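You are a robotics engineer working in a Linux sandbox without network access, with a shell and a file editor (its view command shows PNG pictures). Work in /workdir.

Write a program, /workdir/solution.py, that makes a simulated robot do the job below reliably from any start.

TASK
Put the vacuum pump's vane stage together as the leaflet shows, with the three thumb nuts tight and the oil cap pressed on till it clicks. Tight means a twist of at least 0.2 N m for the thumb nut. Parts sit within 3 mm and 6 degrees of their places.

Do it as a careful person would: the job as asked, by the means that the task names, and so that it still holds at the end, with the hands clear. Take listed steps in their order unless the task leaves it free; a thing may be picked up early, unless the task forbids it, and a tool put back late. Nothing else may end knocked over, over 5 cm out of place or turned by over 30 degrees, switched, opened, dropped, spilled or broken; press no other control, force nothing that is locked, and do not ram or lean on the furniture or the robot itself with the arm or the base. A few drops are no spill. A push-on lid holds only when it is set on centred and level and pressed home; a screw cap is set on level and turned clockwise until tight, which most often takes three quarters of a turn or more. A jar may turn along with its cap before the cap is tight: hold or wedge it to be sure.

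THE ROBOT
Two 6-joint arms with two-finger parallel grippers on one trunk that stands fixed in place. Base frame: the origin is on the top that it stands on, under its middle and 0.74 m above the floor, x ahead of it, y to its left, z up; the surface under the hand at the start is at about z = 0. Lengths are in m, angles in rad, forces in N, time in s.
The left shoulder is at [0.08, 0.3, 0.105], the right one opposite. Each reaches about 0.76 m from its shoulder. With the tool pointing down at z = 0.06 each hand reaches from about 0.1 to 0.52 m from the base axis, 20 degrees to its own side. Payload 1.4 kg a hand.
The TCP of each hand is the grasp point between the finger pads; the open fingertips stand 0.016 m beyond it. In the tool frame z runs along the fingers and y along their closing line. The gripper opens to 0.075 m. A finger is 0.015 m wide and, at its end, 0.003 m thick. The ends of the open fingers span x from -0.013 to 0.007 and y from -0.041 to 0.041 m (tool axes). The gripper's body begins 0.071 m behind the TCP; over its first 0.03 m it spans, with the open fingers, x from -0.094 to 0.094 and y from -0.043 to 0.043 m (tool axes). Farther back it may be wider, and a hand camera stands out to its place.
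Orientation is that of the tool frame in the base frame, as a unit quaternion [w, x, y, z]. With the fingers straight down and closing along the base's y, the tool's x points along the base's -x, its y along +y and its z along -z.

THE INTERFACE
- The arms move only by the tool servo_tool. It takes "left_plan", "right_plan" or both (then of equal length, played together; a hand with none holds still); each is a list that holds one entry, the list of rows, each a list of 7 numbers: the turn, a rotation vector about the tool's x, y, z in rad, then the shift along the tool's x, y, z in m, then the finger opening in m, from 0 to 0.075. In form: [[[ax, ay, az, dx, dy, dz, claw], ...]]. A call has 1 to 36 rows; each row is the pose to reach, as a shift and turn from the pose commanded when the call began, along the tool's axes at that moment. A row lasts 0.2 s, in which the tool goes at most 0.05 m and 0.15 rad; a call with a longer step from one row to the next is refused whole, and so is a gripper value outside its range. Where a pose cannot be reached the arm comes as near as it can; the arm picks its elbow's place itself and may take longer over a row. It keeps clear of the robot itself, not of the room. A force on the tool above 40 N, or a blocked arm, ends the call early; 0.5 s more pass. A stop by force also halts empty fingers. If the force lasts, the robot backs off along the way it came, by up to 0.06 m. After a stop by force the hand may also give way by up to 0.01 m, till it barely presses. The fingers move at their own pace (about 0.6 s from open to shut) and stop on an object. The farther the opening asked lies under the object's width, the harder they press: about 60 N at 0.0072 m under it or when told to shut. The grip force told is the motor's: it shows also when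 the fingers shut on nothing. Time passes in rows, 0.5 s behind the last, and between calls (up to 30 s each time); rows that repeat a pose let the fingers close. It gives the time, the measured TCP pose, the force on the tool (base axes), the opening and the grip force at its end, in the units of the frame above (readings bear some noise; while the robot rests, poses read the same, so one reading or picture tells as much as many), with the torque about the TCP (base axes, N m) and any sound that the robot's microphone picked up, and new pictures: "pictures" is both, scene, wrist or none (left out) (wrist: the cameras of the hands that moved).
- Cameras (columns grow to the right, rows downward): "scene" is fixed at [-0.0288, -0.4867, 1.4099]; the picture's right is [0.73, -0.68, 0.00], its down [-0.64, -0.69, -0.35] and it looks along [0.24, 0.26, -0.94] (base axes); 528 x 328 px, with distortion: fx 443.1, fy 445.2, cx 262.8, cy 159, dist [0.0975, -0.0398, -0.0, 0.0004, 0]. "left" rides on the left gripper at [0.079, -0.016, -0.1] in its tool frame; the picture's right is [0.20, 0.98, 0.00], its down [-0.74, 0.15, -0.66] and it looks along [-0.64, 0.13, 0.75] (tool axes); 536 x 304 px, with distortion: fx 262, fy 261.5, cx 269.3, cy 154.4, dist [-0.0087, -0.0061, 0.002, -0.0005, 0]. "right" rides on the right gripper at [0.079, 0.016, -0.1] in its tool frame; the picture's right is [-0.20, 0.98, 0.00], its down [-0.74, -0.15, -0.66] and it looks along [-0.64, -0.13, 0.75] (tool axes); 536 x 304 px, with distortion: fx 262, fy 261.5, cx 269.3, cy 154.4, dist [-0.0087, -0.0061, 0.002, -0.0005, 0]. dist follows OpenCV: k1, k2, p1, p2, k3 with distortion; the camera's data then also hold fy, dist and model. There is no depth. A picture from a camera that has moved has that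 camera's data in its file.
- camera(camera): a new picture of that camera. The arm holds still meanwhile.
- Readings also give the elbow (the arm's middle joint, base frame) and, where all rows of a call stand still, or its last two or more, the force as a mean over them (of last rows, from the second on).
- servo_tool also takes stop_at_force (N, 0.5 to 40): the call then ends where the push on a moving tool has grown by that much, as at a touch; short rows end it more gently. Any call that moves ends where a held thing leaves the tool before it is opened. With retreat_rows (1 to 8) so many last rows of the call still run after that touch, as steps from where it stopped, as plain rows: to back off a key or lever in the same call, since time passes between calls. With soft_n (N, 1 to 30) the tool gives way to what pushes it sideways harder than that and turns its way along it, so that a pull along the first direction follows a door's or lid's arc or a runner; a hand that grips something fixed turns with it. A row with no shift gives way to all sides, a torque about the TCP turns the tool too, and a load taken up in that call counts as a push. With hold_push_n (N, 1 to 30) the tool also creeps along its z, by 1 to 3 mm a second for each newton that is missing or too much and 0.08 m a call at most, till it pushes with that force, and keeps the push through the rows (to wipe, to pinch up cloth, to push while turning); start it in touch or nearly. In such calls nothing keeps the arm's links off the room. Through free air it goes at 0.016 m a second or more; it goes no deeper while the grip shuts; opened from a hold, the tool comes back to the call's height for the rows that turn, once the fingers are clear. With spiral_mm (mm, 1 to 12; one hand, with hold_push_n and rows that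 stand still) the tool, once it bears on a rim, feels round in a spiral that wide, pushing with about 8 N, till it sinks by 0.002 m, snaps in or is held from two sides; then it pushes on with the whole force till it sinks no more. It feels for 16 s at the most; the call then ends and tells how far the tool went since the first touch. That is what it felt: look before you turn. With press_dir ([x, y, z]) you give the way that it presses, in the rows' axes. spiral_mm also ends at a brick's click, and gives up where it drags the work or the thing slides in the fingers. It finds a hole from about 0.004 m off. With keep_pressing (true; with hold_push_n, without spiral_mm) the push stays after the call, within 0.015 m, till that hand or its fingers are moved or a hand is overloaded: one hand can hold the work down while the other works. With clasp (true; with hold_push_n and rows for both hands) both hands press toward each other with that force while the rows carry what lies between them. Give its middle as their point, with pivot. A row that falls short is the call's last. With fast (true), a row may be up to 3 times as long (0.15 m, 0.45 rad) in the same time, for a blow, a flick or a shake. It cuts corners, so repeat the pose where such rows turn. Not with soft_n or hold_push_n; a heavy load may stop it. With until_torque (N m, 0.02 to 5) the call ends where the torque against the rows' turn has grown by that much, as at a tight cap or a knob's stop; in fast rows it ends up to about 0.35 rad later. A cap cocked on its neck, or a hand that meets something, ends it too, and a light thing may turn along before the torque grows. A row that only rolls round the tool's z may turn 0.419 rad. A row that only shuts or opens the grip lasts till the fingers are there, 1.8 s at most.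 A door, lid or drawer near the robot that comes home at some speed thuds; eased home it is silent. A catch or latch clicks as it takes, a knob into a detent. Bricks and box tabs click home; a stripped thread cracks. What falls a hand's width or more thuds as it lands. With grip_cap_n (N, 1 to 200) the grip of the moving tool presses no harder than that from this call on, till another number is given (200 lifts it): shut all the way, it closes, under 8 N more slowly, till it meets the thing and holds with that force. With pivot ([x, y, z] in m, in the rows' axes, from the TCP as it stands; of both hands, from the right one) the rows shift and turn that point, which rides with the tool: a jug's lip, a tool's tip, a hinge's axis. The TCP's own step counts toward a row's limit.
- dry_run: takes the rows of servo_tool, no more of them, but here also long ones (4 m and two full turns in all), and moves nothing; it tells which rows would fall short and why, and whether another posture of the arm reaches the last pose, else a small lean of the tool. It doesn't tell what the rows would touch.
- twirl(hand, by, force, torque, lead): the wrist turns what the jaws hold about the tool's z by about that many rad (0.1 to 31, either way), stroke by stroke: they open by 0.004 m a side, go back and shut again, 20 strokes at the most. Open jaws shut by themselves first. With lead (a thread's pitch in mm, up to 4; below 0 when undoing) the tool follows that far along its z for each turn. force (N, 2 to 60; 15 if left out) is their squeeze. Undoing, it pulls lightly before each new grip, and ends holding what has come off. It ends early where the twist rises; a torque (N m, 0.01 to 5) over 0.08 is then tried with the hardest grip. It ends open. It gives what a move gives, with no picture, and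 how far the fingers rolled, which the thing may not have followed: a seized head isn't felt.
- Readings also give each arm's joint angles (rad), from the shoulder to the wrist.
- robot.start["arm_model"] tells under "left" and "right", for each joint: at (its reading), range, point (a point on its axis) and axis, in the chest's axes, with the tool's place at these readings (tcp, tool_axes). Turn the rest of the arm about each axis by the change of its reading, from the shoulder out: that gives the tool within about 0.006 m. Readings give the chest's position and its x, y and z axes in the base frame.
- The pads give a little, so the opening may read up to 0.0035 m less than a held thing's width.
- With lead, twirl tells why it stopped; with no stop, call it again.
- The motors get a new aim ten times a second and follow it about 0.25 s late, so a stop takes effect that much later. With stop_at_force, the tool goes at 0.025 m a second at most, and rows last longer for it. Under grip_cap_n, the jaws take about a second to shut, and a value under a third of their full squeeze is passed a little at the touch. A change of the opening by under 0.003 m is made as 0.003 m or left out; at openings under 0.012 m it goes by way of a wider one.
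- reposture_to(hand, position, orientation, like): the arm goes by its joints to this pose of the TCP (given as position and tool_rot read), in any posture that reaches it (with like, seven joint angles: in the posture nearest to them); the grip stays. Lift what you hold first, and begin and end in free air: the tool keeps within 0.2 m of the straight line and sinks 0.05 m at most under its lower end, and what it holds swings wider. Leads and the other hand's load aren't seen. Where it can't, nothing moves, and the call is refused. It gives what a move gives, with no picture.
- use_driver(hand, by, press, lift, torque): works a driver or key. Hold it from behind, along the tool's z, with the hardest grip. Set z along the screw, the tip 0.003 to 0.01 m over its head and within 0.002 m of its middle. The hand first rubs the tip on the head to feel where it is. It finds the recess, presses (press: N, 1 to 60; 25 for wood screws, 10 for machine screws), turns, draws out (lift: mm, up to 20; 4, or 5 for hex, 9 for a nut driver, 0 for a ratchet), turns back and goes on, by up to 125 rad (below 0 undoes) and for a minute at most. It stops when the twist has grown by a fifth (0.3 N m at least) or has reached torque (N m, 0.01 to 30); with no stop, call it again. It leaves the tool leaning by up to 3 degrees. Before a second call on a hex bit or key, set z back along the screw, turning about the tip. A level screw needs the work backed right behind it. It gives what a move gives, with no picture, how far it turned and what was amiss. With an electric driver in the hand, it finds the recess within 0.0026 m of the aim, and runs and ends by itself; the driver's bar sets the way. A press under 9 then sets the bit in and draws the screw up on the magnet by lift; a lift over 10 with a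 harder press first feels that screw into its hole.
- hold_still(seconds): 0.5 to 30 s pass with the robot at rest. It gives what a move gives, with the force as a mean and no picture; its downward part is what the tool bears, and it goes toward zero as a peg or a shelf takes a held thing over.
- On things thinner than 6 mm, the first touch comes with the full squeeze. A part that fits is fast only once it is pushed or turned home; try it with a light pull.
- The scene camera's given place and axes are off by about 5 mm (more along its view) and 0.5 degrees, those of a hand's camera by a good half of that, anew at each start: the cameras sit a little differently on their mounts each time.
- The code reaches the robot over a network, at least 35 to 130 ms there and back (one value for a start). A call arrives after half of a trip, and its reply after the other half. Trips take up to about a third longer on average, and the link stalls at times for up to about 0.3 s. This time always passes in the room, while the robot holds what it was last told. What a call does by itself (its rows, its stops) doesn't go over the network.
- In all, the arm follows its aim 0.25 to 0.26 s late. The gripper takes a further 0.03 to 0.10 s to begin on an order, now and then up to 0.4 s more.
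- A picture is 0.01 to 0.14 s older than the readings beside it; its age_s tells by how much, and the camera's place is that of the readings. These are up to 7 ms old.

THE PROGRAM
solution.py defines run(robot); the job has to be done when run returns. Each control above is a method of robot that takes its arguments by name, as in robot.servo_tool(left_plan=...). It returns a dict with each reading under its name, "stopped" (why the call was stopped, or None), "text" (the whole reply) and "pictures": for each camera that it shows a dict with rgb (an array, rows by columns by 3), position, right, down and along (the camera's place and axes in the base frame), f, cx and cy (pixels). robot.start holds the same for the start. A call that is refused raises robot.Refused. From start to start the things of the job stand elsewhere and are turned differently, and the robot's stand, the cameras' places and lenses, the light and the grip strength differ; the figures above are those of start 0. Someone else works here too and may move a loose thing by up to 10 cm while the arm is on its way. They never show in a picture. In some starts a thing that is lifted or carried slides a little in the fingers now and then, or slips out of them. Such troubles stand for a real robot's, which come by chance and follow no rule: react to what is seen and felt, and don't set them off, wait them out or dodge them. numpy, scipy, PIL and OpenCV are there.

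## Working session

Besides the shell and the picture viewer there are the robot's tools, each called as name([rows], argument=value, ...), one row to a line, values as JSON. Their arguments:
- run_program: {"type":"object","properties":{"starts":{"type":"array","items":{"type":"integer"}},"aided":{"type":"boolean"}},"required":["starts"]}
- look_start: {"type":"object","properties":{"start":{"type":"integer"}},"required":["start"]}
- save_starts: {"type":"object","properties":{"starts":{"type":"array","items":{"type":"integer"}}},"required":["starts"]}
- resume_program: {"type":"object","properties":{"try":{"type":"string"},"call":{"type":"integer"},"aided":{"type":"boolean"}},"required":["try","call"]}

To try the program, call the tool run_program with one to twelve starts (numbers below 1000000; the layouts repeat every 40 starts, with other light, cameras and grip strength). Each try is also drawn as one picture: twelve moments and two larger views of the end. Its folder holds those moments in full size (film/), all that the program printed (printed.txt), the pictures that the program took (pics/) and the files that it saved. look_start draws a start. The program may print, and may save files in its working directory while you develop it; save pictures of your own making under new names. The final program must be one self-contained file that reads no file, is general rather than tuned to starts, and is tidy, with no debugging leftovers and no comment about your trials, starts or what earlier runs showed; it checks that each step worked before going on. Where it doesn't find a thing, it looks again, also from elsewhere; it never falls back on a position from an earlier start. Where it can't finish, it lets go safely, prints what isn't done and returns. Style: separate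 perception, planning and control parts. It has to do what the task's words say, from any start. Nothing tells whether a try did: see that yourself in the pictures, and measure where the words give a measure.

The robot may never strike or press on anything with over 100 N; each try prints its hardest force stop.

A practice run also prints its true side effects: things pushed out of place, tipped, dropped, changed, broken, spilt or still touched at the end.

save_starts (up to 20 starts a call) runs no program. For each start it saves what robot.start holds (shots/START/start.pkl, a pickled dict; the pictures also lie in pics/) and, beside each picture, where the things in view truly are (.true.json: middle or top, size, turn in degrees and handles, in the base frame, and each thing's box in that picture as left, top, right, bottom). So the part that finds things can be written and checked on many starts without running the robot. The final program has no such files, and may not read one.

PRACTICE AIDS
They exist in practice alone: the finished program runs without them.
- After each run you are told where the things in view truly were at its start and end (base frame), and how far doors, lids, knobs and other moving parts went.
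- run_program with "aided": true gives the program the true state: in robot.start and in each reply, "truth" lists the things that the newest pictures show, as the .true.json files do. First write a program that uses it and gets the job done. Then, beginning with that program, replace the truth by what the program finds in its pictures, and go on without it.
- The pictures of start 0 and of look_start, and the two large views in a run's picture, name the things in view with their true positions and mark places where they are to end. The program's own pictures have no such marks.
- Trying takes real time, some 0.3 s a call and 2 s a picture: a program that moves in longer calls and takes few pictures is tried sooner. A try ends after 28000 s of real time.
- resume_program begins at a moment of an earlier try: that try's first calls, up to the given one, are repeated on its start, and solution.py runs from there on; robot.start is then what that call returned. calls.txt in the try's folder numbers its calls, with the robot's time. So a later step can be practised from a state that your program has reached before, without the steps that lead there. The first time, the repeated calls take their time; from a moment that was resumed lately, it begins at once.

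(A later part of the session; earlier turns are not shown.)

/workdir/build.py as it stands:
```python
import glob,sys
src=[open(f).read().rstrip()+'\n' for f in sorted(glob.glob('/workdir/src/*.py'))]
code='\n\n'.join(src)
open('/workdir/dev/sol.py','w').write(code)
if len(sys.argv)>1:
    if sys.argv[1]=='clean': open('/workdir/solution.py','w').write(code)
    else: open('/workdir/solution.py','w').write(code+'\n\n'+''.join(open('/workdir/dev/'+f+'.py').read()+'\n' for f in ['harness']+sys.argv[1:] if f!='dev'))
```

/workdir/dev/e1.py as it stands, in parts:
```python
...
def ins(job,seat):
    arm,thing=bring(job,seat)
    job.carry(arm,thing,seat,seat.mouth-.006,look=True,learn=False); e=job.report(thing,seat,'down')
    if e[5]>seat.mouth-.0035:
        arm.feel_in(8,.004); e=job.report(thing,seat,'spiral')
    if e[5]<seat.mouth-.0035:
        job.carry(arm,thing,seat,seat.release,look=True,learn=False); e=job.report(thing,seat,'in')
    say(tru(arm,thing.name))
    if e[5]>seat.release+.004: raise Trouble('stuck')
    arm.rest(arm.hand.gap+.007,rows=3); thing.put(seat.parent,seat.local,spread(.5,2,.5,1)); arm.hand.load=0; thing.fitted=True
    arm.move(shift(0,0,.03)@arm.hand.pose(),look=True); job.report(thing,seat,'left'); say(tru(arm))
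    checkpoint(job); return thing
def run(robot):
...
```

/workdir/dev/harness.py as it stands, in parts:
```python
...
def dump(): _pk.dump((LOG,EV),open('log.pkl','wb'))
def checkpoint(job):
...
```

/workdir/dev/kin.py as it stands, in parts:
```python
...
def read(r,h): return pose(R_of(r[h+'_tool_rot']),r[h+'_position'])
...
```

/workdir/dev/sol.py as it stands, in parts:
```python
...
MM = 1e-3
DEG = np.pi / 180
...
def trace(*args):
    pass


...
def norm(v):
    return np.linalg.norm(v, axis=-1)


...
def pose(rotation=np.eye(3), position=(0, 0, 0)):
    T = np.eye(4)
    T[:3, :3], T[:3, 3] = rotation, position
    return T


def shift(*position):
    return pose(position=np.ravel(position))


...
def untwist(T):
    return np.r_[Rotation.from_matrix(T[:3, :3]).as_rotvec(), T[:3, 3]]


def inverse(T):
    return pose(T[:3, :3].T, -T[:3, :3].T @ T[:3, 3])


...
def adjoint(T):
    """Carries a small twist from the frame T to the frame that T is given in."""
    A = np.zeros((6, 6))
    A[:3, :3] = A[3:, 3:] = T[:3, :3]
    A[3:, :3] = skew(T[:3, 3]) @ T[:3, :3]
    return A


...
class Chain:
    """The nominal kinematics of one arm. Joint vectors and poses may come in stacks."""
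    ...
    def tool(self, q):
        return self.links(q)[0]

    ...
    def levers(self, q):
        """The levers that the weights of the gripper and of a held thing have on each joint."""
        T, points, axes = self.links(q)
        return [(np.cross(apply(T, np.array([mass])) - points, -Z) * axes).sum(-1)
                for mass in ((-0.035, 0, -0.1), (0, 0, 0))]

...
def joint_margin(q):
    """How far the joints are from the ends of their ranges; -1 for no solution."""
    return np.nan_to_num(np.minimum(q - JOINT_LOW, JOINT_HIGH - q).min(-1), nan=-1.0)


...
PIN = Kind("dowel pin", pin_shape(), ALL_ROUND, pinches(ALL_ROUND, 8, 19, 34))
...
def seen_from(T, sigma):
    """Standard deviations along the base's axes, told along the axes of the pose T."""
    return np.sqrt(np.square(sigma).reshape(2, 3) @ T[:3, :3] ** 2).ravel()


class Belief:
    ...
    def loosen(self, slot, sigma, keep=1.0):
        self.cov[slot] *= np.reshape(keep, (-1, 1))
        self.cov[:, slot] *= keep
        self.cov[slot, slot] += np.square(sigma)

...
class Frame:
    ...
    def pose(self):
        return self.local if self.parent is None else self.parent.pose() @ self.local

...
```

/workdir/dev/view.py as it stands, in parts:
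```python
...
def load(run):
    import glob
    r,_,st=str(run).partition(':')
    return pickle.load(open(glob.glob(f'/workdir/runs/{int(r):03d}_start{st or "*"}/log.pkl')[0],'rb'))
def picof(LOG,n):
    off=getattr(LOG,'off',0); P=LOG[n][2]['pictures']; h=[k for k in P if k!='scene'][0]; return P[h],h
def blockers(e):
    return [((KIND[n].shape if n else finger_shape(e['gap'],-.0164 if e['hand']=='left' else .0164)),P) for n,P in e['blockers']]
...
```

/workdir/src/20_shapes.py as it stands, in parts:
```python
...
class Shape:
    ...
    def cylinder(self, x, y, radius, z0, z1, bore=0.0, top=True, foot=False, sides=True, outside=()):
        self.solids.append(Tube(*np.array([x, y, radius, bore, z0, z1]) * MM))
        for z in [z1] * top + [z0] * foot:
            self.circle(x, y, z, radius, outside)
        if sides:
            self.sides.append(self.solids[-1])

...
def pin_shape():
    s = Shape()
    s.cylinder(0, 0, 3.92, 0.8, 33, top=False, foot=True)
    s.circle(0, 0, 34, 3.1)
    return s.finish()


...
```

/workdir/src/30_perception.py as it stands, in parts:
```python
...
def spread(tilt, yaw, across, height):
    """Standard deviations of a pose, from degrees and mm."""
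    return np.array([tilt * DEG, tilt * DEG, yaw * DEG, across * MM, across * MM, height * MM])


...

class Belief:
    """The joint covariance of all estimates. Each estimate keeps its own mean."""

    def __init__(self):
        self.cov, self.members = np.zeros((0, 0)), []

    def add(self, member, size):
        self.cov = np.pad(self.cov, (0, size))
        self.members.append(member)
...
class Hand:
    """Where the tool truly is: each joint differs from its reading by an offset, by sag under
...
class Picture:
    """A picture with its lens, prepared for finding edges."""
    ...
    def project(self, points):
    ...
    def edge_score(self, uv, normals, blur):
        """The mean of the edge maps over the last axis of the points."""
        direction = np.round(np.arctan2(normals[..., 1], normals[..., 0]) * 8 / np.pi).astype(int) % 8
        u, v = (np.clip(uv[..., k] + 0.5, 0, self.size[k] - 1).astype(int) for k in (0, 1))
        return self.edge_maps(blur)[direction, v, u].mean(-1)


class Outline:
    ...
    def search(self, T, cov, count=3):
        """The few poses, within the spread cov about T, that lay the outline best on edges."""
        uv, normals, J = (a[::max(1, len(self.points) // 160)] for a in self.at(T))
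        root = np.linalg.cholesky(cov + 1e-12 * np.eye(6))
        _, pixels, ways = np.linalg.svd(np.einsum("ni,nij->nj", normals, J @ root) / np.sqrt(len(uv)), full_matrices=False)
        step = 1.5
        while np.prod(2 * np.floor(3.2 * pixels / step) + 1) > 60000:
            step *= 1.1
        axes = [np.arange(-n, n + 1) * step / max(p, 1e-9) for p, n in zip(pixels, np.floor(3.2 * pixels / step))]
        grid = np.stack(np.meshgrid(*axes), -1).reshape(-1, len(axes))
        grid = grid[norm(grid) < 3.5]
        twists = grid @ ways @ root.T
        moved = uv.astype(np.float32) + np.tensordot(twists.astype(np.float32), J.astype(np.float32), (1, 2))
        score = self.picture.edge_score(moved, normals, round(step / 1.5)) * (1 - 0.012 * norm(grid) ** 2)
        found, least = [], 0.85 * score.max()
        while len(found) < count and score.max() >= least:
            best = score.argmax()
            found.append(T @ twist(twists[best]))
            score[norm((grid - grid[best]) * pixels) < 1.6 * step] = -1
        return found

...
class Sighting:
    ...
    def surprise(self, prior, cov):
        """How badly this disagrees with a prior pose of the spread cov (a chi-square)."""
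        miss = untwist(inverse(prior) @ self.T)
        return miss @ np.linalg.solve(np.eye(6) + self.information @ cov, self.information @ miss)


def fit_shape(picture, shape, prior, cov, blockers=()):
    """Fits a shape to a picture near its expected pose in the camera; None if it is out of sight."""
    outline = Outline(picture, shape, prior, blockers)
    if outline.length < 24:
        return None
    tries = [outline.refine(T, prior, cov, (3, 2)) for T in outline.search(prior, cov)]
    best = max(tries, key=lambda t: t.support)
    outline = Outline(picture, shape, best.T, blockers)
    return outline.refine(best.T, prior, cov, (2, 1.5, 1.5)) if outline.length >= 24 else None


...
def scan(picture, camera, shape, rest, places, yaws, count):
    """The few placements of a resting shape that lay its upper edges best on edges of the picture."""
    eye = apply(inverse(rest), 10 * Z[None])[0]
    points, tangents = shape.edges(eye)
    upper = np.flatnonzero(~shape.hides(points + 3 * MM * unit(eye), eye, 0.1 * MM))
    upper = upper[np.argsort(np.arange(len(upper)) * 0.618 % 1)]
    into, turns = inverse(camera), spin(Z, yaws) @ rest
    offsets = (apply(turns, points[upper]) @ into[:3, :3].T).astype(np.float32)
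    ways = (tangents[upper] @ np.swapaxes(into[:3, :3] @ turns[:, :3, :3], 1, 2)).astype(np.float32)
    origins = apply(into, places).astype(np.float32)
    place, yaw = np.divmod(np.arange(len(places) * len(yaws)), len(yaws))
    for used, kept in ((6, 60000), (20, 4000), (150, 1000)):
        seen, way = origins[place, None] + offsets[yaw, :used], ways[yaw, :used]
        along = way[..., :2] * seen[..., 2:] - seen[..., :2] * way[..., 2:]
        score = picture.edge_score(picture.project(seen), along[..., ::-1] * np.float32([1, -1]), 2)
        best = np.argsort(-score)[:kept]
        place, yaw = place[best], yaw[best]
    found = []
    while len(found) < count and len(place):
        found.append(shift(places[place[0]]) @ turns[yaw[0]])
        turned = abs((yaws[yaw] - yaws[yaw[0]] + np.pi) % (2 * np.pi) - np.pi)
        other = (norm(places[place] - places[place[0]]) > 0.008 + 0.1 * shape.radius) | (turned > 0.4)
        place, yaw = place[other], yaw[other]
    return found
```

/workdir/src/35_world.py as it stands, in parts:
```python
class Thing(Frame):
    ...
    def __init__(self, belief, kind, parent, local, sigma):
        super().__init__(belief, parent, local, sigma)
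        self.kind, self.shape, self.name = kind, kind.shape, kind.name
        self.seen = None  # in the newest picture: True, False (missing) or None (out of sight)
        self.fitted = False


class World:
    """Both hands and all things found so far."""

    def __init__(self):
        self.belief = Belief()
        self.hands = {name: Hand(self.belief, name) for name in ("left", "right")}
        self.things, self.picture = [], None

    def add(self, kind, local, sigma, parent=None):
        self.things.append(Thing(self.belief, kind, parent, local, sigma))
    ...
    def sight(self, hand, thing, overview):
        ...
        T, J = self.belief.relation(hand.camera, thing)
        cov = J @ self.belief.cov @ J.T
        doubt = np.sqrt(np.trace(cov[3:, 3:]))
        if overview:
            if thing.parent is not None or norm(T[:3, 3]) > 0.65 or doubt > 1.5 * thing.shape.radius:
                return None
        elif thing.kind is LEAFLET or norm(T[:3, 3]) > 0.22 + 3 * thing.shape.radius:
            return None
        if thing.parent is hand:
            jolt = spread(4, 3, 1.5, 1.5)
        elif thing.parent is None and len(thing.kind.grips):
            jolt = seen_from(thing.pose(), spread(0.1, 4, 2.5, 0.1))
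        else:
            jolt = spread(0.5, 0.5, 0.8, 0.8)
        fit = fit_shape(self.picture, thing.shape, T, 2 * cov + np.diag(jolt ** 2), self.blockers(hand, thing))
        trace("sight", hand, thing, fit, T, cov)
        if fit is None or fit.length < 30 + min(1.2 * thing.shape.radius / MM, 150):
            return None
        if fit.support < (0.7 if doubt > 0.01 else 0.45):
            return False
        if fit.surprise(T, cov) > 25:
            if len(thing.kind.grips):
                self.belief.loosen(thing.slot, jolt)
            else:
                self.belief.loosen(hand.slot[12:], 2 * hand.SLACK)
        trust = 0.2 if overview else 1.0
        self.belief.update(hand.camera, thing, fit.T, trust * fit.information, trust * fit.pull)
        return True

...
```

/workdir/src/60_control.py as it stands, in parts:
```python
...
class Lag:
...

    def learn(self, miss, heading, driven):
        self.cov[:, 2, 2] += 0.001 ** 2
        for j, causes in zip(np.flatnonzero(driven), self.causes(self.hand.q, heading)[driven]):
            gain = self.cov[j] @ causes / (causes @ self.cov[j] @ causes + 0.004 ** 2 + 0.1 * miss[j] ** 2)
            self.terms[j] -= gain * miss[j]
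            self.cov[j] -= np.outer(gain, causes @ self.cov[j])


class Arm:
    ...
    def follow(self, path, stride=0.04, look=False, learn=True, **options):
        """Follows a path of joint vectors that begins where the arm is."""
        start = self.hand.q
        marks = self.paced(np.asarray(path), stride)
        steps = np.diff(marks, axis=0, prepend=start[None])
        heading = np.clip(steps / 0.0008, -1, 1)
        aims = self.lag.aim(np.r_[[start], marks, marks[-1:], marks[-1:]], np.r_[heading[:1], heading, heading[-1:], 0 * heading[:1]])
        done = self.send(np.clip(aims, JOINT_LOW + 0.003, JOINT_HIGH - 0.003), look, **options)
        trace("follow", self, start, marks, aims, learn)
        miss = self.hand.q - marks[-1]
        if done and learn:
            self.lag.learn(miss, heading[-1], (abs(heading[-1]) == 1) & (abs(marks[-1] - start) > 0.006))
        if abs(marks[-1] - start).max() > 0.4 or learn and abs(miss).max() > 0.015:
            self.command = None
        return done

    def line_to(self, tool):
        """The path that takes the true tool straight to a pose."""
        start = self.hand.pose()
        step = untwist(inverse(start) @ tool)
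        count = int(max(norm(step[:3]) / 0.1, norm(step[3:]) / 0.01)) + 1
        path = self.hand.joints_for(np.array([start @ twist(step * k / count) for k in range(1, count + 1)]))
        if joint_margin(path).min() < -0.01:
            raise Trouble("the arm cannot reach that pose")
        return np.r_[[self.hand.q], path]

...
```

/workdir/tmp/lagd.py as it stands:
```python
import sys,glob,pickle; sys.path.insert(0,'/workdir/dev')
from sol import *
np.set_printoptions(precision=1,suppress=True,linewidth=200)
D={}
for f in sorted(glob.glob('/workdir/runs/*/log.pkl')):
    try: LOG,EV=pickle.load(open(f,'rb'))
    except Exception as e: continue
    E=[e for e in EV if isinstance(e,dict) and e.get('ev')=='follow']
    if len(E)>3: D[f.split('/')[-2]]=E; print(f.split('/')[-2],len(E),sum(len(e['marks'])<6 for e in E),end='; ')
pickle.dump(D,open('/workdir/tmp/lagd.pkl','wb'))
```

run_program(starts=[19,5,2,7,11,26], aided=true)

```text
start 19: the program ran to its end; ended at 162 s after 85 calls; force stops 0; side effects: none; picture: runs/017_start19/film.png
truly, at the start (base frame, m): dowel pin middle [0.38, 0.432, 0.021], turned -90.0 degrees; dowel pin middle [0.38, 0.388, 0.021], turned -90.0 degrees; slotted rotor middle [0.523, 0.337, 0.014], turned 87.0 degrees; stator ring middle [0.107, 0.128, 0.014], turned 80.0 degrees; vane middle [0.23, -0.121, 0.018], turned 0.0 degrees; vane middle [0.23, -0.159, 0.018], turned 0.0 degrees; vane middle [0.23, -0.197, 0.018], turned 0.0 degrees; end cover middle [0.33, -0.325, 0.016], turned 118.0 degrees; thumb nut middle [0.415, 0.02, 0.011], turned -22.0 degrees; thumb nut middle [0.283, -0.085, 0.011], turned -111.0 degrees; thumb nut middle [0.402, 0.223, 0.011], turned 142.0 degrees; oil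 cap middle [0.322, -0.033, 0.008], turned 163.0 degrees; leaflet middle [0.569, -0.132, 0.133], turned -95.0 degrees; parts bin middle [0.62, -0.48, 0.063], turned -92.0 degrees; oil can middle [0.66, 0.6, 0.093], turned -75.0 degrees
truly, at the end (base frame, m): dowel pin middle [0.38, 0.432, 0.021], turned -90.0 degrees; dowel pin middle [0.38, 0.388, 0.021], turned -90.0 degrees; slotted rotor middle [0.523, 0.337, 0.014], turned 87.0 degrees; stator ring middle [0.107, 0.128, 0.014], turned 80.0 degrees; vane middle [0.23, -0.121, 0.018], turned 0.0 degrees; vane middle [0.23, -0.159, 0.018], turned 0.0 degrees; vane middle [0.23, -0.197, 0.018], turned 0.0 degrees; end cover middle [0.33, -0.325, 0.016], turned 118.0 degrees; thumb nut middle [0.283, -0.085, 0.011], turned -111.0 degrees; thumb nut middle [0.402, 0.223, 0.011], turned 142.0 degrees; oil cap middle [0.322, -0.033, 0.008], turned 163.0 degrees; leaflet middle [0.569, -0.132, 0.133], turned -95.0 degrees

start 5: the program ran to its end; ended at 153 s after 83 calls; force stops 0; side effects: none; picture: runs/017_start5/film.png
truly, at the start (base frame, m): dowel pin middle [0.38, 0.332, 0.021], turned -90.0 degrees; dowel pin middle [0.38, 0.288, 0.021], turned -90.0 degrees; slotted rotor middle [0.212, 0.296, 0.014], turned 171.0 degrees; stator ring middle [0.155, 0.139, 0.014], turned 162.0 degrees; vane middle [0.23, -0.183, 0.018], turned 0.0 degrees; vane middle [0.23, -0.221, 0.018], turned 0.0 degrees; vane middle [0.23, -0.259, 0.018], turned 0.0 degrees; vane middle [0.23, -0.297, 0.018], turned 0.0 degrees; end cover middle [0.341, -0.316, 0.016], turned -120.0 degrees; thumb nut middle [0.133, -0.01, 0.011], turned -99.0 degrees; thumb nut middle [0.041, -0.169,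 0.011], turned 110.0 degrees; thumb nut middle [0.42, -0.059, 0.011], turned 78.0 degrees; oil cap middle [0.169, -0.131, 0.008], turned 30.0 degrees; leaflet middle [0.636, -0.101, 0.133], turned -88.0 degrees; oil can middle [0.66, 0.5, 0.093], turned -75.0 degrees; parts bin middle [0.62, -0.58, 0.063], turned -92.0 degrees
truly, at the end (base frame, m): dowel pin middle [0.38, 0.332, 0.021], turned -90.0 degrees; dowel pin middle [0.38, 0.288, 0.021], turned -90.0 degrees; slotted rotor middle [0.212, 0.296, 0.014], turned 171.0 degrees; stator ring middle [0.155, 0.139, 0.014], turned 162.0 degrees; vane middle [0.23, -0.183, 0.018], turned 0.0 degrees; vane middle [0.23, -0.221, 0.018], turned 0.0 degrees; vane middle [0.23, -0.259, 0.018], turned 0.0 degrees; vane middle [0.23, -0.297, 0.018], turned 0.0 degrees; end cover middle [0.341, -0.316, 0.016], turned -120.0 degrees; thumb nut middle [0.133, -0.01, 0.011], turned -99.0 degrees; thumb nut middle [0.041, -0.169, 0.011], turned 110.0 degrees; thumb nut middle [0.42, -0.059, 0.011], turned 78.0 degrees; oil cap middle [0.169, -0.131, 0.008], turned 30.0 degrees

start 2: the program ran to its end; ended at 156 s after 86 calls; force stops 0; side effects: none; picture: runs/017_start2/film.png
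truly, at the start (base frame, m): dowel pin middle [0.38, 0.332, 0.021], turned -90.0 degrees; dowel pin middle [0.38, 0.288, 0.021], turned -90.0 degrees; slotted rotor middle [0.174, 0.453, 0.014], turned -105.0 degrees; stator ring middle [0.207, 0.23, 0.014], turned 164.0 degrees; vane middle [0.23, -0.183, 0.018], turned 0.0 degrees; vane middle [0.23, -0.221, 0.018], turned 0.0 degrees; vane middle [0.23, -0.259, 0.018], turned 0.0 degrees; vane middle [0.23, -0.297, 0.018], turned 0.0 degrees; end cover middle [0.31, -0.408, 0.016], turned 86.0 degrees; thumb nut middle [0.077, -0.081, 0.011], turned -102.0 degrees; thumb nut middle [0.183, -0.004, 0.011], turned 142.0 degrees; thumb nut middle [0.283, -0.17, 0.011], turned -129.0 degrees; oil cap middle [0.43, -0.085, 0.008], turned 7.0 degrees; leaflet middle [0.59, -0.14, 0.133], turned -88.0 degrees; oil can middle [0.66, 0.5, 0.093], turned -75.0 degrees; parts bin middle [0.62, -0.58, 0.063], turned -92.0 degrees
truly, at the end (base frame, m): dowel pin middle [0.38, 0.332, 0.021], turned -90.0 degrees; dowel pin middle [0.38, 0.288, 0.021], turned -90.0 degrees; stator ring middle [0.207, 0.23, 0.014], turned 164.0 degrees; vane middle [0.23, -0.183, 0.018], turned 0.0 degrees; vane middle [0.23, -0.221, 0.018], turned 0.0 degrees; vane middle [0.23, -0.259, 0.018], turned 0.0 degrees; vane middle [0.23, -0.297, 0.018], turned 0.0 degrees; end cover middle [0.31, -0.408, 0.016], turned 86.0 degrees; thumb nut middle [0.077, -0.081, 0.011], turned -102.0 degrees; thumb nut middle [0.183, -0.004, 0.011], turned 142.0 degrees; thumb nut middle [0.283, -0.17, 0.011], turned -129.0 degrees; oil cap middle [0.43, -0.085, 0.008], turned 7.0 degrees; leaflet middle [0.59, -0.14, 0.133], turned -88.0 degrees

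start 7: the program ran to its end; ended at 151 s after 84 calls; force stops 0; side effects: none; picture: runs/017_start7/film.png
truly, at the start (base frame, m): dowel pin middle [0.38, 0.182, 0.021], turned -90.0 degrees; dowel pin middle [0.38, 0.138, 0.021], turned -90.0 degrees; slotted rotor middle [0.189, 0.078, 0.014], turned -80.0 degrees; stator ring middle [0.598, -0.001, 0.014], turned 173.0 degrees; end cover middle [0.345, -0.562, 0.016], turned 143.0 degrees; thumb nut middle [0.179, -0.254, 0.011], turned -148.0 degrees; thumb nut middle [0.407, 0.001, 0.011], turned -141.0 degrees; oil cap middle [0.273, 0.016, 0.008], turned -86.0 degrees; leaflet middle [0.639, -0.397, 0.133], turned -96.0 degrees; oil can middle [0.66, 0.35, 0.093], turned -75.0 degrees
truly, at the end (base frame, m): dowel pin middle [0.38, 0.182, 0.021], turned -90.0 degrees; dowel pin middle [0.38, 0.138, 0.021], turned -90.0 degrees; slotted rotor middle [0.189, 0.078, 0.014], turned -80.0 degrees; stator ring middle [0.598, -0.001, 0.014], turned 173.0 degrees; end cover middle [0.345, -0.562, 0.016], turned 143.0 degrees; thumb nut middle [0.32, -0.338, 0.011], turned -162.0 degrees; thumb nut middle [0.179, -0.254, 0.011], turned -148.0 degrees; thumb nut middle [0.407, 0.001, 0.011], turned -141.0 degrees; oil cap middle [0.273, 0.016, 0.008], turned -86.0 degrees; leaflet middle [0.639, -0.397, 0.133], turned -96.0 degrees

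start 11: the program ran to its end; ended at 155 s after 83 calls; force stops 0; side effects: none; picture: runs/017_start11/film.png
truly, at the start (base frame, m): dowel pin middle [0.38, 0.282, 0.021], turned -90.0 degrees; dowel pin middle [0.38, 0.238, 0.021], turned -90.0 degrees; slotted rotor middle [0.118, -0.075, 0.014], turned 54.0 degrees; stator ring middle [0.575, 0.264, 0.014], turned 58.0 degrees; end cover middle [0.443, -0.343, 0.016], turned 112.0 degrees; thumb nut middle [0.331, -0.219, 0.011], turned 86.0 degrees; thumb nut middle [0.409, -0.222, 0.011], turned 79.0 degrees; thumb nut middle [0.176, -0.199, 0.011], turned 89.0 degrees; oil cap middle [0.398, 0.061, 0.008], turned -42.0 degrees; leaflet middle [0.629, -0.264, 0.133], turned -92.0 degrees; oil can middle [0.66, 0.45, 0.093], turned -75.0 degrees; parts bin middle [0.62, -0.63, 0.063], turned -92.0 degrees
truly, at the end (base frame, m): dowel pin middle [0.38, 0.282, 0.021], turned -90.0 degrees; dowel pin middle [0.38, 0.238, 0.021], turned -90.0 degrees; slotted rotor middle [0.118, -0.075, 0.014], turned 54.0 degrees; stator ring middle [0.575, 0.264, 0.014], turned 58.0 degrees; end cover middle [0.443, -0.343, 0.016], turned 112.0 degrees; thumb nut middle [0.331, -0.219, 0.011], turned 86.0 degrees; thumb nut middle [0.409, -0.222, 0.011], turned 79.0 degrees; thumb nut middle [0.176, -0.199, 0.011], turned 89.0 degrees; oil cap middle [0.398, 0.061, 0.008], turned -42.0 degrees

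start 26: the program ran to its end; ended at 155 s after 83 calls; force stops 0; side effects: none; picture: runs/017_start26/film.png
truly, at the start (base frame, m): dowel pin middle [0.38, 0.332, 0.021], turned -90.0 degrees; dowel pin middle [0.38, 0.288, 0.021], turned -90.0 degrees; slotted rotor middle [0.555, 0.199, 0.014], turned 107.0 degrees; stator ring middle [0.261, 0.197, 0.014], turned -37.0 degrees; vane middle [0.23, -0.183, 0.018], turned 0.0 degrees; vane middle [0.23, -0.221, 0.018], turned 0.0 degrees; vane middle [0.23, -0.259, 0.018], turned 0.0 degrees; vane middle [0.23, -0.297, 0.018], turned 0.0 degrees; end cover middle [0.342, -0.334, 0.016], turned -76.0 degrees; thumb nut middle [0.442, 0.062, 0.011], turned -1.0 degrees; thumb nut middle [0.082, -0.085, 0.011], turned 64.0 degrees; thumb nut middle [0.363, -0.178, 0.011], turned -37.0 degrees; oil cap middle [0.369, 0.181, 0.008], turned -103.0 degrees; leaflet middle [0.56, -0.227, 0.133], turned -92.0 degrees; oil can middle [0.66, 0.5, 0.093], turned -75.0 degrees; parts bin middle [0.62, -0.58, 0.063], turned -92.0 degrees
truly, at the end (base frame, m): dowel pin middle [0.38, 0.332, 0.021], turned -90.0 degrees; dowel pin middle [0.38, 0.288, 0.021], turned -90.0 degrees; slotted rotor middle [0.555, 0.199, 0.014], turned 107.0 degrees; stator ring middle [0.261, 0.197, 0.014], turned -37.0 degrees; vane middle [0.23, -0.183, 0.018], turned 0.0 degrees; vane middle [0.23, -0.221, 0.018], turned 0.0 degrees; vane middle [0.23, -0.259, 0.018], turned 0.0 degrees; vane middle [0.23, -0.297, 0.018], turned 0.0 degrees; end cover middle [0.342, -0.334, 0.016], turned -76.0 degrees; thumb nut middle [0.442, 0.062, 0.011], turned -1.0 degrees; thumb nut middle [0.082, -0.085, 0.011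], turned 64.0 degrees; oil cap middle [0.369, 0.181, 0.008], turned -103.0 degrees; leaflet middle [0.56, -0.227, 0.133], turned -92.0 degrees
```

```bash
cd /workdir && python tmp/lagd.py >/dev/null; cat > tmp/lag2.py <<'EOF'
import sys,pickle; sys.path.insert(0,'/workdir/dev')
from sol import *
np.set_printoptions(precision=1,suppress=True,linewidth=220)
D=pickle.load(open('/workdir/tmp/lagd.pkl','rb')); ch=Chain(1)
for name in [k for k in D if k.startswith('017')]:
    E=[e for e in D[name] if len(e['marks'])<6]
    err=np.array([ch.tool(e['end'])[:3,3]-ch.tool(e['marks'][-1])[:3,3] for e in E])*1e3
    print(name,'tcp rms',np.sqrt((err**2).mean(0)),'joint rms',1e3*np.sqrt(np.mean([(e['end']-e['marks'][-1])**2 for e in E],0)))
for name,j in (('017_start19',2),('017_start19',1),('017_start5',2)):
  print(name,j); o=''
  for e in D[name][2:]:
    mv=e['end'][j]-e['start'][j]
    if len(e['marks'])>5: o+=f"\n q {e['end'][j]:.2f} lever {ch.levers(e['end'])[0][j]:.2f} L"
    o+=f" {1e3*mv:+.0f}:{1e3*(e['aims'][-2][j]-e['end'][j]):+.0f}"
  print(o)
EOF
python tmp/lag2.py
```

```text
017_start11 tcp rms [0.7 0.7 0.7] joint rms [1.7 2.8 2.8 3.3 3.2 2.5]
017_start19 tcp rms [0.9 0.9 1.2] joint rms [1.8 3.  4.7 4.  2.1 3. ]
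017_start2 tcp rms [0.6 0.6 0.8] joint rms [2.4 3.2 4.3 3.6 2.6 4.3]
017_start26 tcp rms [0.7 0.6 0.8] joint rms [1.5 2.6 4.  3.  2.4 2.8]
017_start5 tcp rms [1.  0.8 1. ] joint rms [3.  3.7 4.3 4.1 1.8 3.4]
017_start7 tcp rms [0.8 0.7 1. ] joint rms [1.6 3.2 4.4 3.6 2.6 3.5]
017_start19 2

 q 1.57 lever 0.26 L +34:+2 +134:+24 -9:-16 +17:+14 -13:-22 +51:+11 -16:-22 -178:-23 +73:+22 +139:+24 +24:+20 -23:-23 +12:+12 +35:+12 -8:-25 -175:-27
 q 1.76 lever 0.27 L +136:+13 +137:+16 -10:-21 +16:+20 -0:-24 +35:+11 -7:-27 -171:-32
 q 1.41 lever 0.26 L -354:-32 +142:+19 -1:+14 +1:-6 +2:+17 +37:+17 +1:+15 -190:-24 +240:+11 +137:+14 -8:-26 -4:-17 +11:+21 +40:+13 -10:-22 -177:-22
 q 1.35 lever 0.26 L -282:-12 +174:+11 -10:-18 +9:+12 -4:-27 +40:+11 -11:-22 -191:-20
 q 1.78 lever 0.26 L +424:+23 +151:+16 +0:+20 +3:+22 -3:-23 +34:+19 -1:-1 -175:-24
 q 1.42 lever 0.28 L -372:-28 +137:+25 +9:+22 -1:-26 -0:-25 +44:+12 -8:-25 -183:-27
 q 1.52 lever 0.26 L +108:+18 +150:+14 -5:-26 -12:-23 +22:+19 +26:+18 -1:+1 -184:-20
017_start19 1

 q 0.00 lever 0.26 L +241:+18 -29:-26 -0:+5 +15:+14 -21:-24 +1:+20 +3:+16 +27:+16 -63:-24 -24:-22 -11:-23 +13:+18 +16:+16 -20:-21 +3:+16 +26:+15
 q -0.24 lever 0.20 L -179:-18 -28:-15 +12:+13 -7:-21 -7:-14 +3:+14 +0:-8 +27:+18
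 q 0.13 lever 0.29 L +372:+25 -18:-26 +1:+1 -8:-28 +12:+15 -10:-28 -0:-25 +28:+18 -224:-24 -32:-16 +1:+18 +20:+14 -15:-22 -10:-15 +2:+20 +31:+17
 q 0.18 lever 0.31 L +274:+9 -41:-25 -4:-27 +5:+20 +2:+20 -4:-26 +0:+6 +31:+18
 q -0.28 lever 0.18 L -452:-18 -28:-18 +13:+8 -8:-24 -7:-16 -6:-18 +4:+9 +30:+13
 q 0.13 lever 0.31 L +417:+21 -19:-30 -3:-28 +0:-9 -1:+16 -8:-20 +5:+20 +24:+25
 q 0.03 lever 0.27 L -105:-24 -25:-23 +10:+17 -3:-23 -15:-29 +9:+12 -2:-28 +23:+19
017_start5 2
 +108:+17 +139:+15 -6:-29 +9:+21 +12:+15 +9:+24 +1:+25 -182:-17
 q 1.74 lever 0.27 L +107:+7 +121:+24 -6:-24 +19:+19 -2:-25 +34:+16 -1:-28 -175:-29 -112:-32 +138:+15 +6:+17 -27:-23 +19:+23 +42:+13 -10:-23 -177:-22
 q 1.75 lever 0.28 L +151:+17 +143:+15 -11:-28 +5:+18 -1:-7 +38:+18 +0:-2 -176:-27
 q 1.32 lever 0.27 L -429:-20 +152:+27 +33:+21 -16:-24 -14:-19 +49:+15 -6:-24 -189:-25
 q 1.36 lever 0.27 L +28:+13 +142:+23 +13:+14 -6:-30 -0:+21 +27:+24 +4:+22 -186:-25 -5:-29 +147:+19 -22:-23 +2:+22 +26:+10 +36:+13 -1:-31 -197:-22
 q 1.84 lever 0.28 L +502:+21 +140:+22 +11:+18 -1:-9 -17:-14 +47:+18 -1:-17 -180:-22
 q 1.63 lever 0.27 L -210:-30 +139:+16 -13:-26 +14:+19 +4:+21 +25:+21 +1:+22 -180:-20
```

```bash
cd /workdir && cat > tmp/lag3.py <<'EOF'
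import sys,pickle; sys.path.insert(0,'/workdir/dev')
from sol import *
np.set_printoptions(precision=1,suppress=True,linewidth=220)
D=pickle.load(open('/workdir/tmp/lagd.pkl','rb')); ch=Chain(1)
ks=np.arange(3,900,.5)
for j in range(6):
  for mode in ('add','fric'):
    tot=np.zeros(len(ks)); per=[]; base=0
    for name in [k for k in D if k.startswith('017')]:
        E=[e for e in D[name] if len(e['marks'])<6 and abs(e['end'][j]-e['start'][j])>.003]
        q=np.array([e['end'][j] for e in E]); s=np.sign([e['end'][j]-e['start'][j] for e in E]); y=1e3*np.array([e['aims'][-2][j]-e['end'][j] for e in E]); lv=np.array([ch.levers(e['end'])[0][j] for e in E])
        A=np.c_[s,1+0*s]
        if j in(1,2): A=np.c_[A,s*lv]
        r0=y-A@np.linalg.lstsq(A,y,rcond=None)[0]; base+=r0@r0
        m=s if mode=='fric' else 1; R=[]
        for k in ks:
            B=np.c_[A,m*np.sin(k*q),m*np.cos(k*q)]; r=y-B@np.linalg.lstsq(B,y,rcond=None)[0]; R.append(r@r)
        R=np.array(R); tot+=R; per.append(f'{ks[R.argmin()]:.0f}:{R.min()/(r0@r0):.2f}(n{len(E)},sd{r0.std():.1f})')
    print(j,mode,'joint best k',ks[tot.argmin()],round(tot.min()/base,2),*per)
EOF
python tmp/lag3.py
```

```text
0 add joint best k 256.0 0.83 731:0.62(n31,sd1.7) 654:0.60(n30,sd2.9) 455:0.60(n33,sd3.2) 88:0.57(n32,sd1.6) 478:0.72(n37,sd4.3) 311:0.74(n36,sd2.5)
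0 fric joint best k 249.5 0.85 3:0.67(n31,sd1.7) 378:0.70(n30,sd2.9) 688:0.68(n33,sd3.2) 384:0.51(n32,sd1.6) 751:0.74(n37,sd4.3) 772:0.66(n36,sd2.5)
1 add joint best k 187.5 0.91 9:0.83(n47,sd3.0) 168:0.78(n52,sd2.8) 883:0.79(n48,sd3.1) 186:0.76(n47,sd2.6) 781:0.75(n48,sd3.5) 278:0.83(n54,sd3.1)
1 fric joint best k 3.0 0.91 677:0.71(n47,sd3.0) 336:0.80(n52,sd2.8) 139:0.82(n48,sd3.1) 703:0.79(n47,sd2.6) 136:0.85(n48,sd3.5) 704:0.86(n54,sd3.1)
2 add joint best k 299.0 0.91 386:0.84(n56,sd2.7) 168:0.85(n54,sd4.0) 217:0.78(n47,sd4.1) 672:0.86(n59,sd3.7) 50:0.79(n55,sd3.9) 298:0.73(n58,sd4.1)
2 fric joint best k 899.0 0.89 366:0.77(n56,sd2.7) 506:0.74(n54,sd4.0) 898:0.78(n47,sd4.1) 811:0.86(n59,sd3.7) 234:0.85(n55,sd3.9) 899:0.80(n58,sd4.1)
3 add joint best k 12.0 0.89 3:0.86(n58,sd3.2) 43:0.75(n57,sd3.8) 168:0.80(n52,sd3.5) 17:0.83(n56,sd3.0) 25:0.84(n58,sd3.8) 156:0.80(n56,sd3.5)
3 fric joint best k 17.5 0.92 786:0.88(n58,sd3.2) 54:0.81(n57,sd3.8) 833:0.83(n52,sd3.5) 826:0.78(n56,sd3.0) 900:0.89(n58,sd3.8) 706:0.80(n56,sd3.5)
4 add joint best k 235.0 0.72 106:0.13(n16,sd4.0) 126:0.24(n15,sd3.1) 21:0.54(n24,sd4.7) 234:0.66(n25,sd7.4) 542:0.55(n16,sd2.8) 216:0.11(n11,sd2.1)
4 fric joint best k 809.0 0.73 421:0.25(n16,sd4.0) 38:0.21(n15,sd3.1) 443:0.53(n24,sd4.7) 738:0.64(n25,sd7.4) 473:0.37(n16,sd2.8) 329:0.21(n11,sd2.1)
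5 add joint best k 372.5 0.85 660:0.69(n40,sd2.7) 154:0.66(n41,sd2.8) 126:0.70(n44,sd5.3) 482:0.79(n42,sd3.3) 13:0.78(n49,sd2.7) 377:0.77(n49,sd3.7)
5 fric joint best k 853.0 0.86 20:0.69(n40,sd2.7) 800:0.81(n41,sd2.8) 853:0.72(n44,sd5.3) 590:0.76(n42,sd3.3) 538:0.72(n49,sd2.7) 682:0.74(n49,sd3.7)
```

```bash
cd /workdir && python - <<'EOF'
def sub(f,a,b):
    s=open(f).read(); assert s.count(a)==1,(f,a,s.count(a)); open(f,'w').write(s.replace(a,b))
P='src/30_perception.py'
sub(P,'''        seen, way = origins[place, None] + offsets[yaw, :used], ways[yaw, :used]
        along = way[..., :2] * seen[..., 2:] - seen[..., :2] * way[..., 2:]
        score = picture.edge_score(picture.project(seen), along[..., ::-1] * np.float32([1, -1]), 2)
        best = np.argsort(-score)[:kept]
''','''        scores = []
        for batch in batches(len(place), 40000 // used):
            seen, way = origins[place[batch], None] + offsets[yaw[batch], :used], ways[yaw[batch], :used]
            along = way[..., :2] * seen[..., 2:] - seen[..., :2] * way[..., 2:]
            scores.append(picture.edge_score(picture.project(seen), along[..., ::-1] * np.float32([1, -1]), 2))
        score = np.concatenate(scores)
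        best = np.flatnonzero(score >= np.quantile(score, max(0.0, 1 - kept / len(score))))
        best = best[np.argsort(-score[best])]
''')
sub(P,'np.divmod(np.arange(len(places) * len(yaws)), len(yaws))','np.divmod(np.arange(len(places) * len(yaws), dtype=np.int32), len(yaws))')
sub(P,'''        moved = uv.astype(np.float32) + np.tensordot(twists.astype(np.float32), J.astype(np.float32), (1, 2))
        score = self.picture.edge_score(moved, normals, round(step / 1.5)) * (1 - 0.012 * norm(grid) ** 2)
''','''        score = np.concatenate([self.picture.edge_score(uv + np.tensordot(twists[batch], J, (1, 2)), normals, round(step / 1.5))
                                for batch in batches(len(grid), 500)]) * (1 - 0.012 * norm(grid) ** 2)
''')
sub(P,'''class Belief:''','''def batches(count, size):
    return [slice(start, start + size) for start in range(0, count, size)]


class Belief:''')
sub(P,'''    best = max(tries, key=lambda t: t.support)
''','''    best = max(tries, key=lambda t: t.support - t.surprise(prior, cov) / outline.length)
''')
sub('src/20_shapes.py','s.cylinder(0, 0, 3.92, 0.8, 33, top=False, foot=True)','s.cylinder(0, 0, 3.92, 0.8, 33, foot=True)')
sub('src/60_control.py','''    def learn(self, miss, heading, driven):
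        self.cov[:, 2, 2] += 0.001 ** 2
''','''    def learn(self, miss, heading, driven, scatter):
        self.cov[:, [0, 2], [0, 2]] += 0.0005 ** 2
''')
sub('src/60_control.py','+ 0.004 ** 2 + 0.1','+ scatter ** 2 + 0.1')
sub('src/60_control.py','''        if done and learn:
            self.lag.learn(miss, heading[-1], (abs(heading[-1]) == 1) & (abs(marks[-1] - start) > 0.006))
        if abs(marks[-1] - start).max() > 0.4 or learn''','''        far = abs(marks[-1] - start).max() > 0.4
        if done and learn:
            driven = (abs(heading[-1]) == 1) & (abs(marks[-1] - start) > 0.004)
            self.lag.learn(miss, heading[-1], driven, 0.01 if far else 0.004)
        if far or learn''')
EOF
python build.py; cat > tmp/pin.py <<'EOF'
import sys; sys.path.insert(0,'/workdir/dev')
from view import *
np.set_printoptions(precision=1,suppress=True,linewidth=200)
for run in ('16:19','16:5'):
    LOG,EV=load(run); T0=None; last=-9
    for e in EV:
        if e['ev']=='sight' and e['held']:
            if e['n']>last+3: T0=e['prior']; print()
            last=e['n']
            pic=Picture(picof(LOG,e['n'])[0],48); cam=Hand(Belief(),e['hand']).camera.local; o=''
            for sg in (spread(1.2,1.5,.7,.5)*1.4,spread(4,3,1.5,1.5)):
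                f=fit_shape(pic,PIN.shape,T0,np.diag(sg**2),blockers(e)); d=untwist(inverse(T0)@f.T); R=(cam@T0)[:3,:3]
                o+=f' | sup {f.support:.2f} len {f.length:3.0f} chi {f.surprise(T0,np.diag(sg**2)):4.1f} rot {R@d[:3]/DEG} tip {R@d[3:]/MM}'
            print(run,e['n'],o)
EOF
python tmp/pin.py; /usr/bin/time -f '%M KB %e s' python tmp/det.py runs/015_start18 2>&1 | tail -3
```

```text
16:19 26  | sup 0.83 len  60 chi  0.1 rot [-0.1 -0.1  0. ] tip [ 0.   0.3 -0. ] | sup 0.83 len  60 chi  0.0 rot [-0.1 -0.1  0. ] tip [ 0.   0.3 -0.1]
16:19 27  | sup 0.90 len  60 chi  0.0 rot [ 0.2  0.2 -0. ] tip [-0.  0. -0.] | sup 0.90 len  62 chi  0.0 rot [ 0.3  0.2 -0. ] tip [ 0.   0.  -0.1]
16:19 29  | sup 0.87 len  62 chi  0.0 rot [ 0.4  0.2 -0.1] tip [-0.  0. -0.] | sup 0.85 len  64 chi  0.0 rot [ 0.5  0.1 -0.1] tip [ 0.   0.  -0.1]
16:19 30  | sup 0.89 len  62 chi  0.0 rot [ 0.3  0.2 -0.1] tip [ 0.   0.  -0.1] | sup 0.88 len  62 chi  0.0 rot [ 0.6  0.1 -0.1] tip [ 0.  -0.  -0.1]
16:19 31  | sup 0.90 len  62 chi  0.0 rot [ 0.2  0.1 -0. ] tip [-0.   0.  -0.1] | sup 0.89 len  62 chi  0.0 rot [ 0.3  0.1 -0. ] tip [ 0.   0.  -0.1]
16:19 32  | sup 0.78 len  36 chi  0.1 rot [ 0.3  0.  -0.1] tip [-0.1  0.1 -0.1] | sup 0.79 len  36 chi  0.0 rot [ 0.6 -0.  -0.1] tip [-0.1  0.1 -0.1]

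16:19 43  | sup 0.77 len  86 chi  0.2 rot [-0.4 -0.3  0.1] tip [-0.3 -0.2  0. ] | sup 0.80 len  82 chi  0.1 rot [-0.7 -0.5  0.1] tip [-0.3 -0.2 -0.1]
16:19 44  | sup 0.77 len  80 chi  0.1 rot [-0.  -0.4  0. ] tip [-0.2 -0.  -0. ] | sup 0.79 len  80 chi  0.0 rot [-0.1 -0.5  0. ] tip [-0.2 -0.  -0.1]
16:19 46  | sup 0.85 len  82 chi  0.3 rot [-0.1 -0.8  0. ] tip [-0.4 -0.1  0. ] | sup 0.85 len  82 chi  0.1 rot [-0.1 -1.   0. ] tip [-0.4 -0.1 -0.1]
16:19 47  | sup 0.83 len  78 chi  0.1 rot [ 0.1 -0.5 -0. ] tip [-0.2 -0.2 -0. ] | sup 0.84 len  82 chi  0.1 rot [ 0.2 -0.7 -0. ] tip [-0.1 -0.2 -0.2]
16:19 48  | sup 0.79 len  76 chi  0.4 rot [ 0.7 -0.8 -0.1] tip [-0.2 -0.3  0. ] | sup 0.80 len  78 chi  0.3 rot [ 1.5 -1.  -0.3] tip [-0.3 -0.4  0.1]
16:19 49  | sup 0.82 len  80 chi  0.1 rot [ 0.1 -0.5 -0. ] tip [-0.2 -0.1  0.1] | sup 0.82 len  80 chi  0.1 rot [ 0.2 -0.5 -0. ] tip [-0.3 -0.1  0.1]
16:19 50  | sup 0.77 len  62 chi  0.1 rot [ 0.3 -0.3 -0.1] tip [-0.  -0.3 -0. ] | sup 0.79 len  60 chi  0.1 rot [ 0.4 -0.4 -0.1] tip [-0.  -0.3 -0.1]
16:19 51  | sup 0.80 len  56 chi  0.1 rot [ 0.4 -0.2 -0.1] tip [ 0.  -0.2 -0. ] | sup 0.78 len  56 chi  0.0 rot [ 0.4 -0.3 -0.1] tip [-0.  -0.2  0.1]

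16:5 24  | sup 0.93 len  74 chi  0.4 rot [ 0.3 -0.1 -0.1] tip [-0.5  0.1 -0.2] | sup 0.93 len  74 chi  0.1 rot [ 0.3 -0.2 -0. ] tip [-0.5  0.1 -0.3]
16:5 25  | sup 0.84 len  72 chi  0.2 rot [0.  0.7 0. ] tip [-0.1  0.  -0.1] | sup 0.83 len  74 chi  0.1 rot [-0.3  1.4  0. ] tip [0.1 0.1 0. ]
16:5 27  | sup 0.88 len  70 chi  0.4 rot [-0.7  0.7  0.1] tip [-0.2  0.2 -0.1] | sup 0.88 len  76 chi  0.1 rot [-0.6  0.8  0.1] tip [-0.2  0.2 -0.1]
16:5 28  | sup 0.83 len  46 chi  0.3 rot [-0.2  0.6  0. ] tip [-0.3  0.2 -0.1] | sup 0.84 len  48 chi  0.1 rot [-0.6  1.   0.1] tip [-0.2  0.3 -0.1]

16:5 38  | sup 0.93 len  72 chi  0.5 rot [-0.8 -0.8  0.1] tip [-0.3  0.2  0.1] | sup 0.91 len  74 chi  0.2 rot [-1.  -0.8  0.2] tip [-0.4  0.2  0.1]
16:5 39  | sup 0.57 len  98 chi  2.2 rot [ 1.2 -0.5 -0.2] tip [-0.3 -1.3 -0. ] | sup 0.48 len  90 chi  0.8 rot [ 0.2 -0.7 -0.1] tip [-0.1 -1.4 -0.3]
16:5 41  | sup 0.77 len  70 chi  0.1 rot [-0.3  0.2  0. ] tip [ 0.1 -0.2  0.1] | sup 0.78 len  70 chi  0.0 rot [-0.3  0.3  0.1] tip [ 0.1 -0.1  0.1]
16:5 42  | sup 0.86 len  72 chi  0.1 rot [-0.4 -0.3  0.1] tip [-0.  0. -0.] | sup 0.85 len  72 chi  0.0 rot [-0.8 -0.4  0.1] tip [ 0.   0.  -0.2]
16:5 43  | sup 0.67 len  80 chi  2.2 rot [ 1.  -0.2 -0.2] tip [-0.1 -1.4 -0. ] | sup 0.71 len  74 chi  1.2 rot [ 1.8 -0.2 -0.3] tip [-0.1 -1.5 -0.1]
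bash: line 265: /usr/bin/time: No such file or directory
```

```bash
cd /workdir && python - <<'EOF'
def sub(f,a,b):
    s=open(f).read(); assert s.count(a)==1,(f,a,s.count(a)); open(f,'w').write(s.replace(a,b))
P='src/35_world.py'
s=open(P).read()
a=s.index("        if thing.parent is hand:\n            jolt"); b=s.index("        trust = 0.2 if overview")
s=s[:a]+'''        blockers, jolt = self.blockers(hand, thing), thing.jolt()
        fit = fit_shape(self.picture, thing.shape, T, 2 * cov + 0.05 * jolt, blockers)
        if fit is None or fit.length < 30 + min(1.2 * thing.shape.radius / MM, 150):
            return None
        if fit.support < 0.7:
            moved = fit_shape(self.picture, thing.shape, T, 2 * cov + jolt, blockers)
            if moved and moved.support > fit.support + 0.05 + 6 / fit.length:
                fit = moved
        trace("sight", hand, thing, fit, T, cov)
        if fit.support < (0.7 if doubt > 0.01 else 0.45):
            return False
        if fit.surprise(T, cov) > 25:
            if not len(thing.kind.grips):
                self.belief.loosen(hand.slot[12:], 2 * hand.SLACK)
            elif fit.support < 0.6 or fit.surprise(T, cov + 4 * jolt) > 25:
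                return None
            else:
                size = next(s for s in (0.03, 0.1, 0.3, 1, 4) if s == 4 or fit.surprise(T, cov + s * jolt) < 10)
                self.belief.cov[np.ix_(thing.slot, thing.slot)] += size * jolt
'''+s[b:]
s=s.replace('''        self.fitted = False

''','''        self.fitted = False

    def jolt(self):
        """The covariance of what a push or a slide may do to the pose between two pictures."""
        if isinstance(self.parent, Hand):
            from_pads = adjoint(inverse(self.local) @ shift(0, 0, 0.008))
            return from_pads @ np.diag(np.square([0.01, 0.07, 0.02, 1.5 * MM, 0.15 * MM, 2 * MM])) @ from_pads.T
        if self.parent is None and len(self.kind.grips):
            return np.diag(seen_from(self.pose(), spread(0.1, 4, 2.5, 0.1)) ** 2)
        return np.diag(spread(1, 2, 1, 1) ** 2)

''',1)
open(P,'w').write(s)
sub('src/60_control.py','joint_margin(path).min() < -0.01','joint_margin(path).min() < -0.04')
sub('dev/e1.py',"    checkpoint(job); return thing","    checkpoint(job); dump(); return thing")
EOF
python build.py e1; cat > tmp/mem.py <<'EOF'
import resource,runpy,sys
sys.argv=sys.argv[1:]; runpy.run_path(sys.argv[0],run_name='__main__'); print(resource.getrusage(0).ru_maxrss/1e3,'MB')
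EOF
python tmp/mem.py tmp/det.py runs/015_start18 runs/015_start9 2>&1 | tail -3
```

```text
18 19 flet@1:10 over@1:15  nut@1:9  nut@1:7 base@2:8 rack@2:11  cap@2:11 otor@6:11  nut@6:10 rack@7:6 MISSING ['stator ring']
9 13 base@1:8 ring@1:9 over@1:8 otor@1:18  nut@1:7  cap@1:13 rack@2:16 flet@3:19  nut@3:12  nut@3:14 MISSING ['vane rack']
198.632 MB
```

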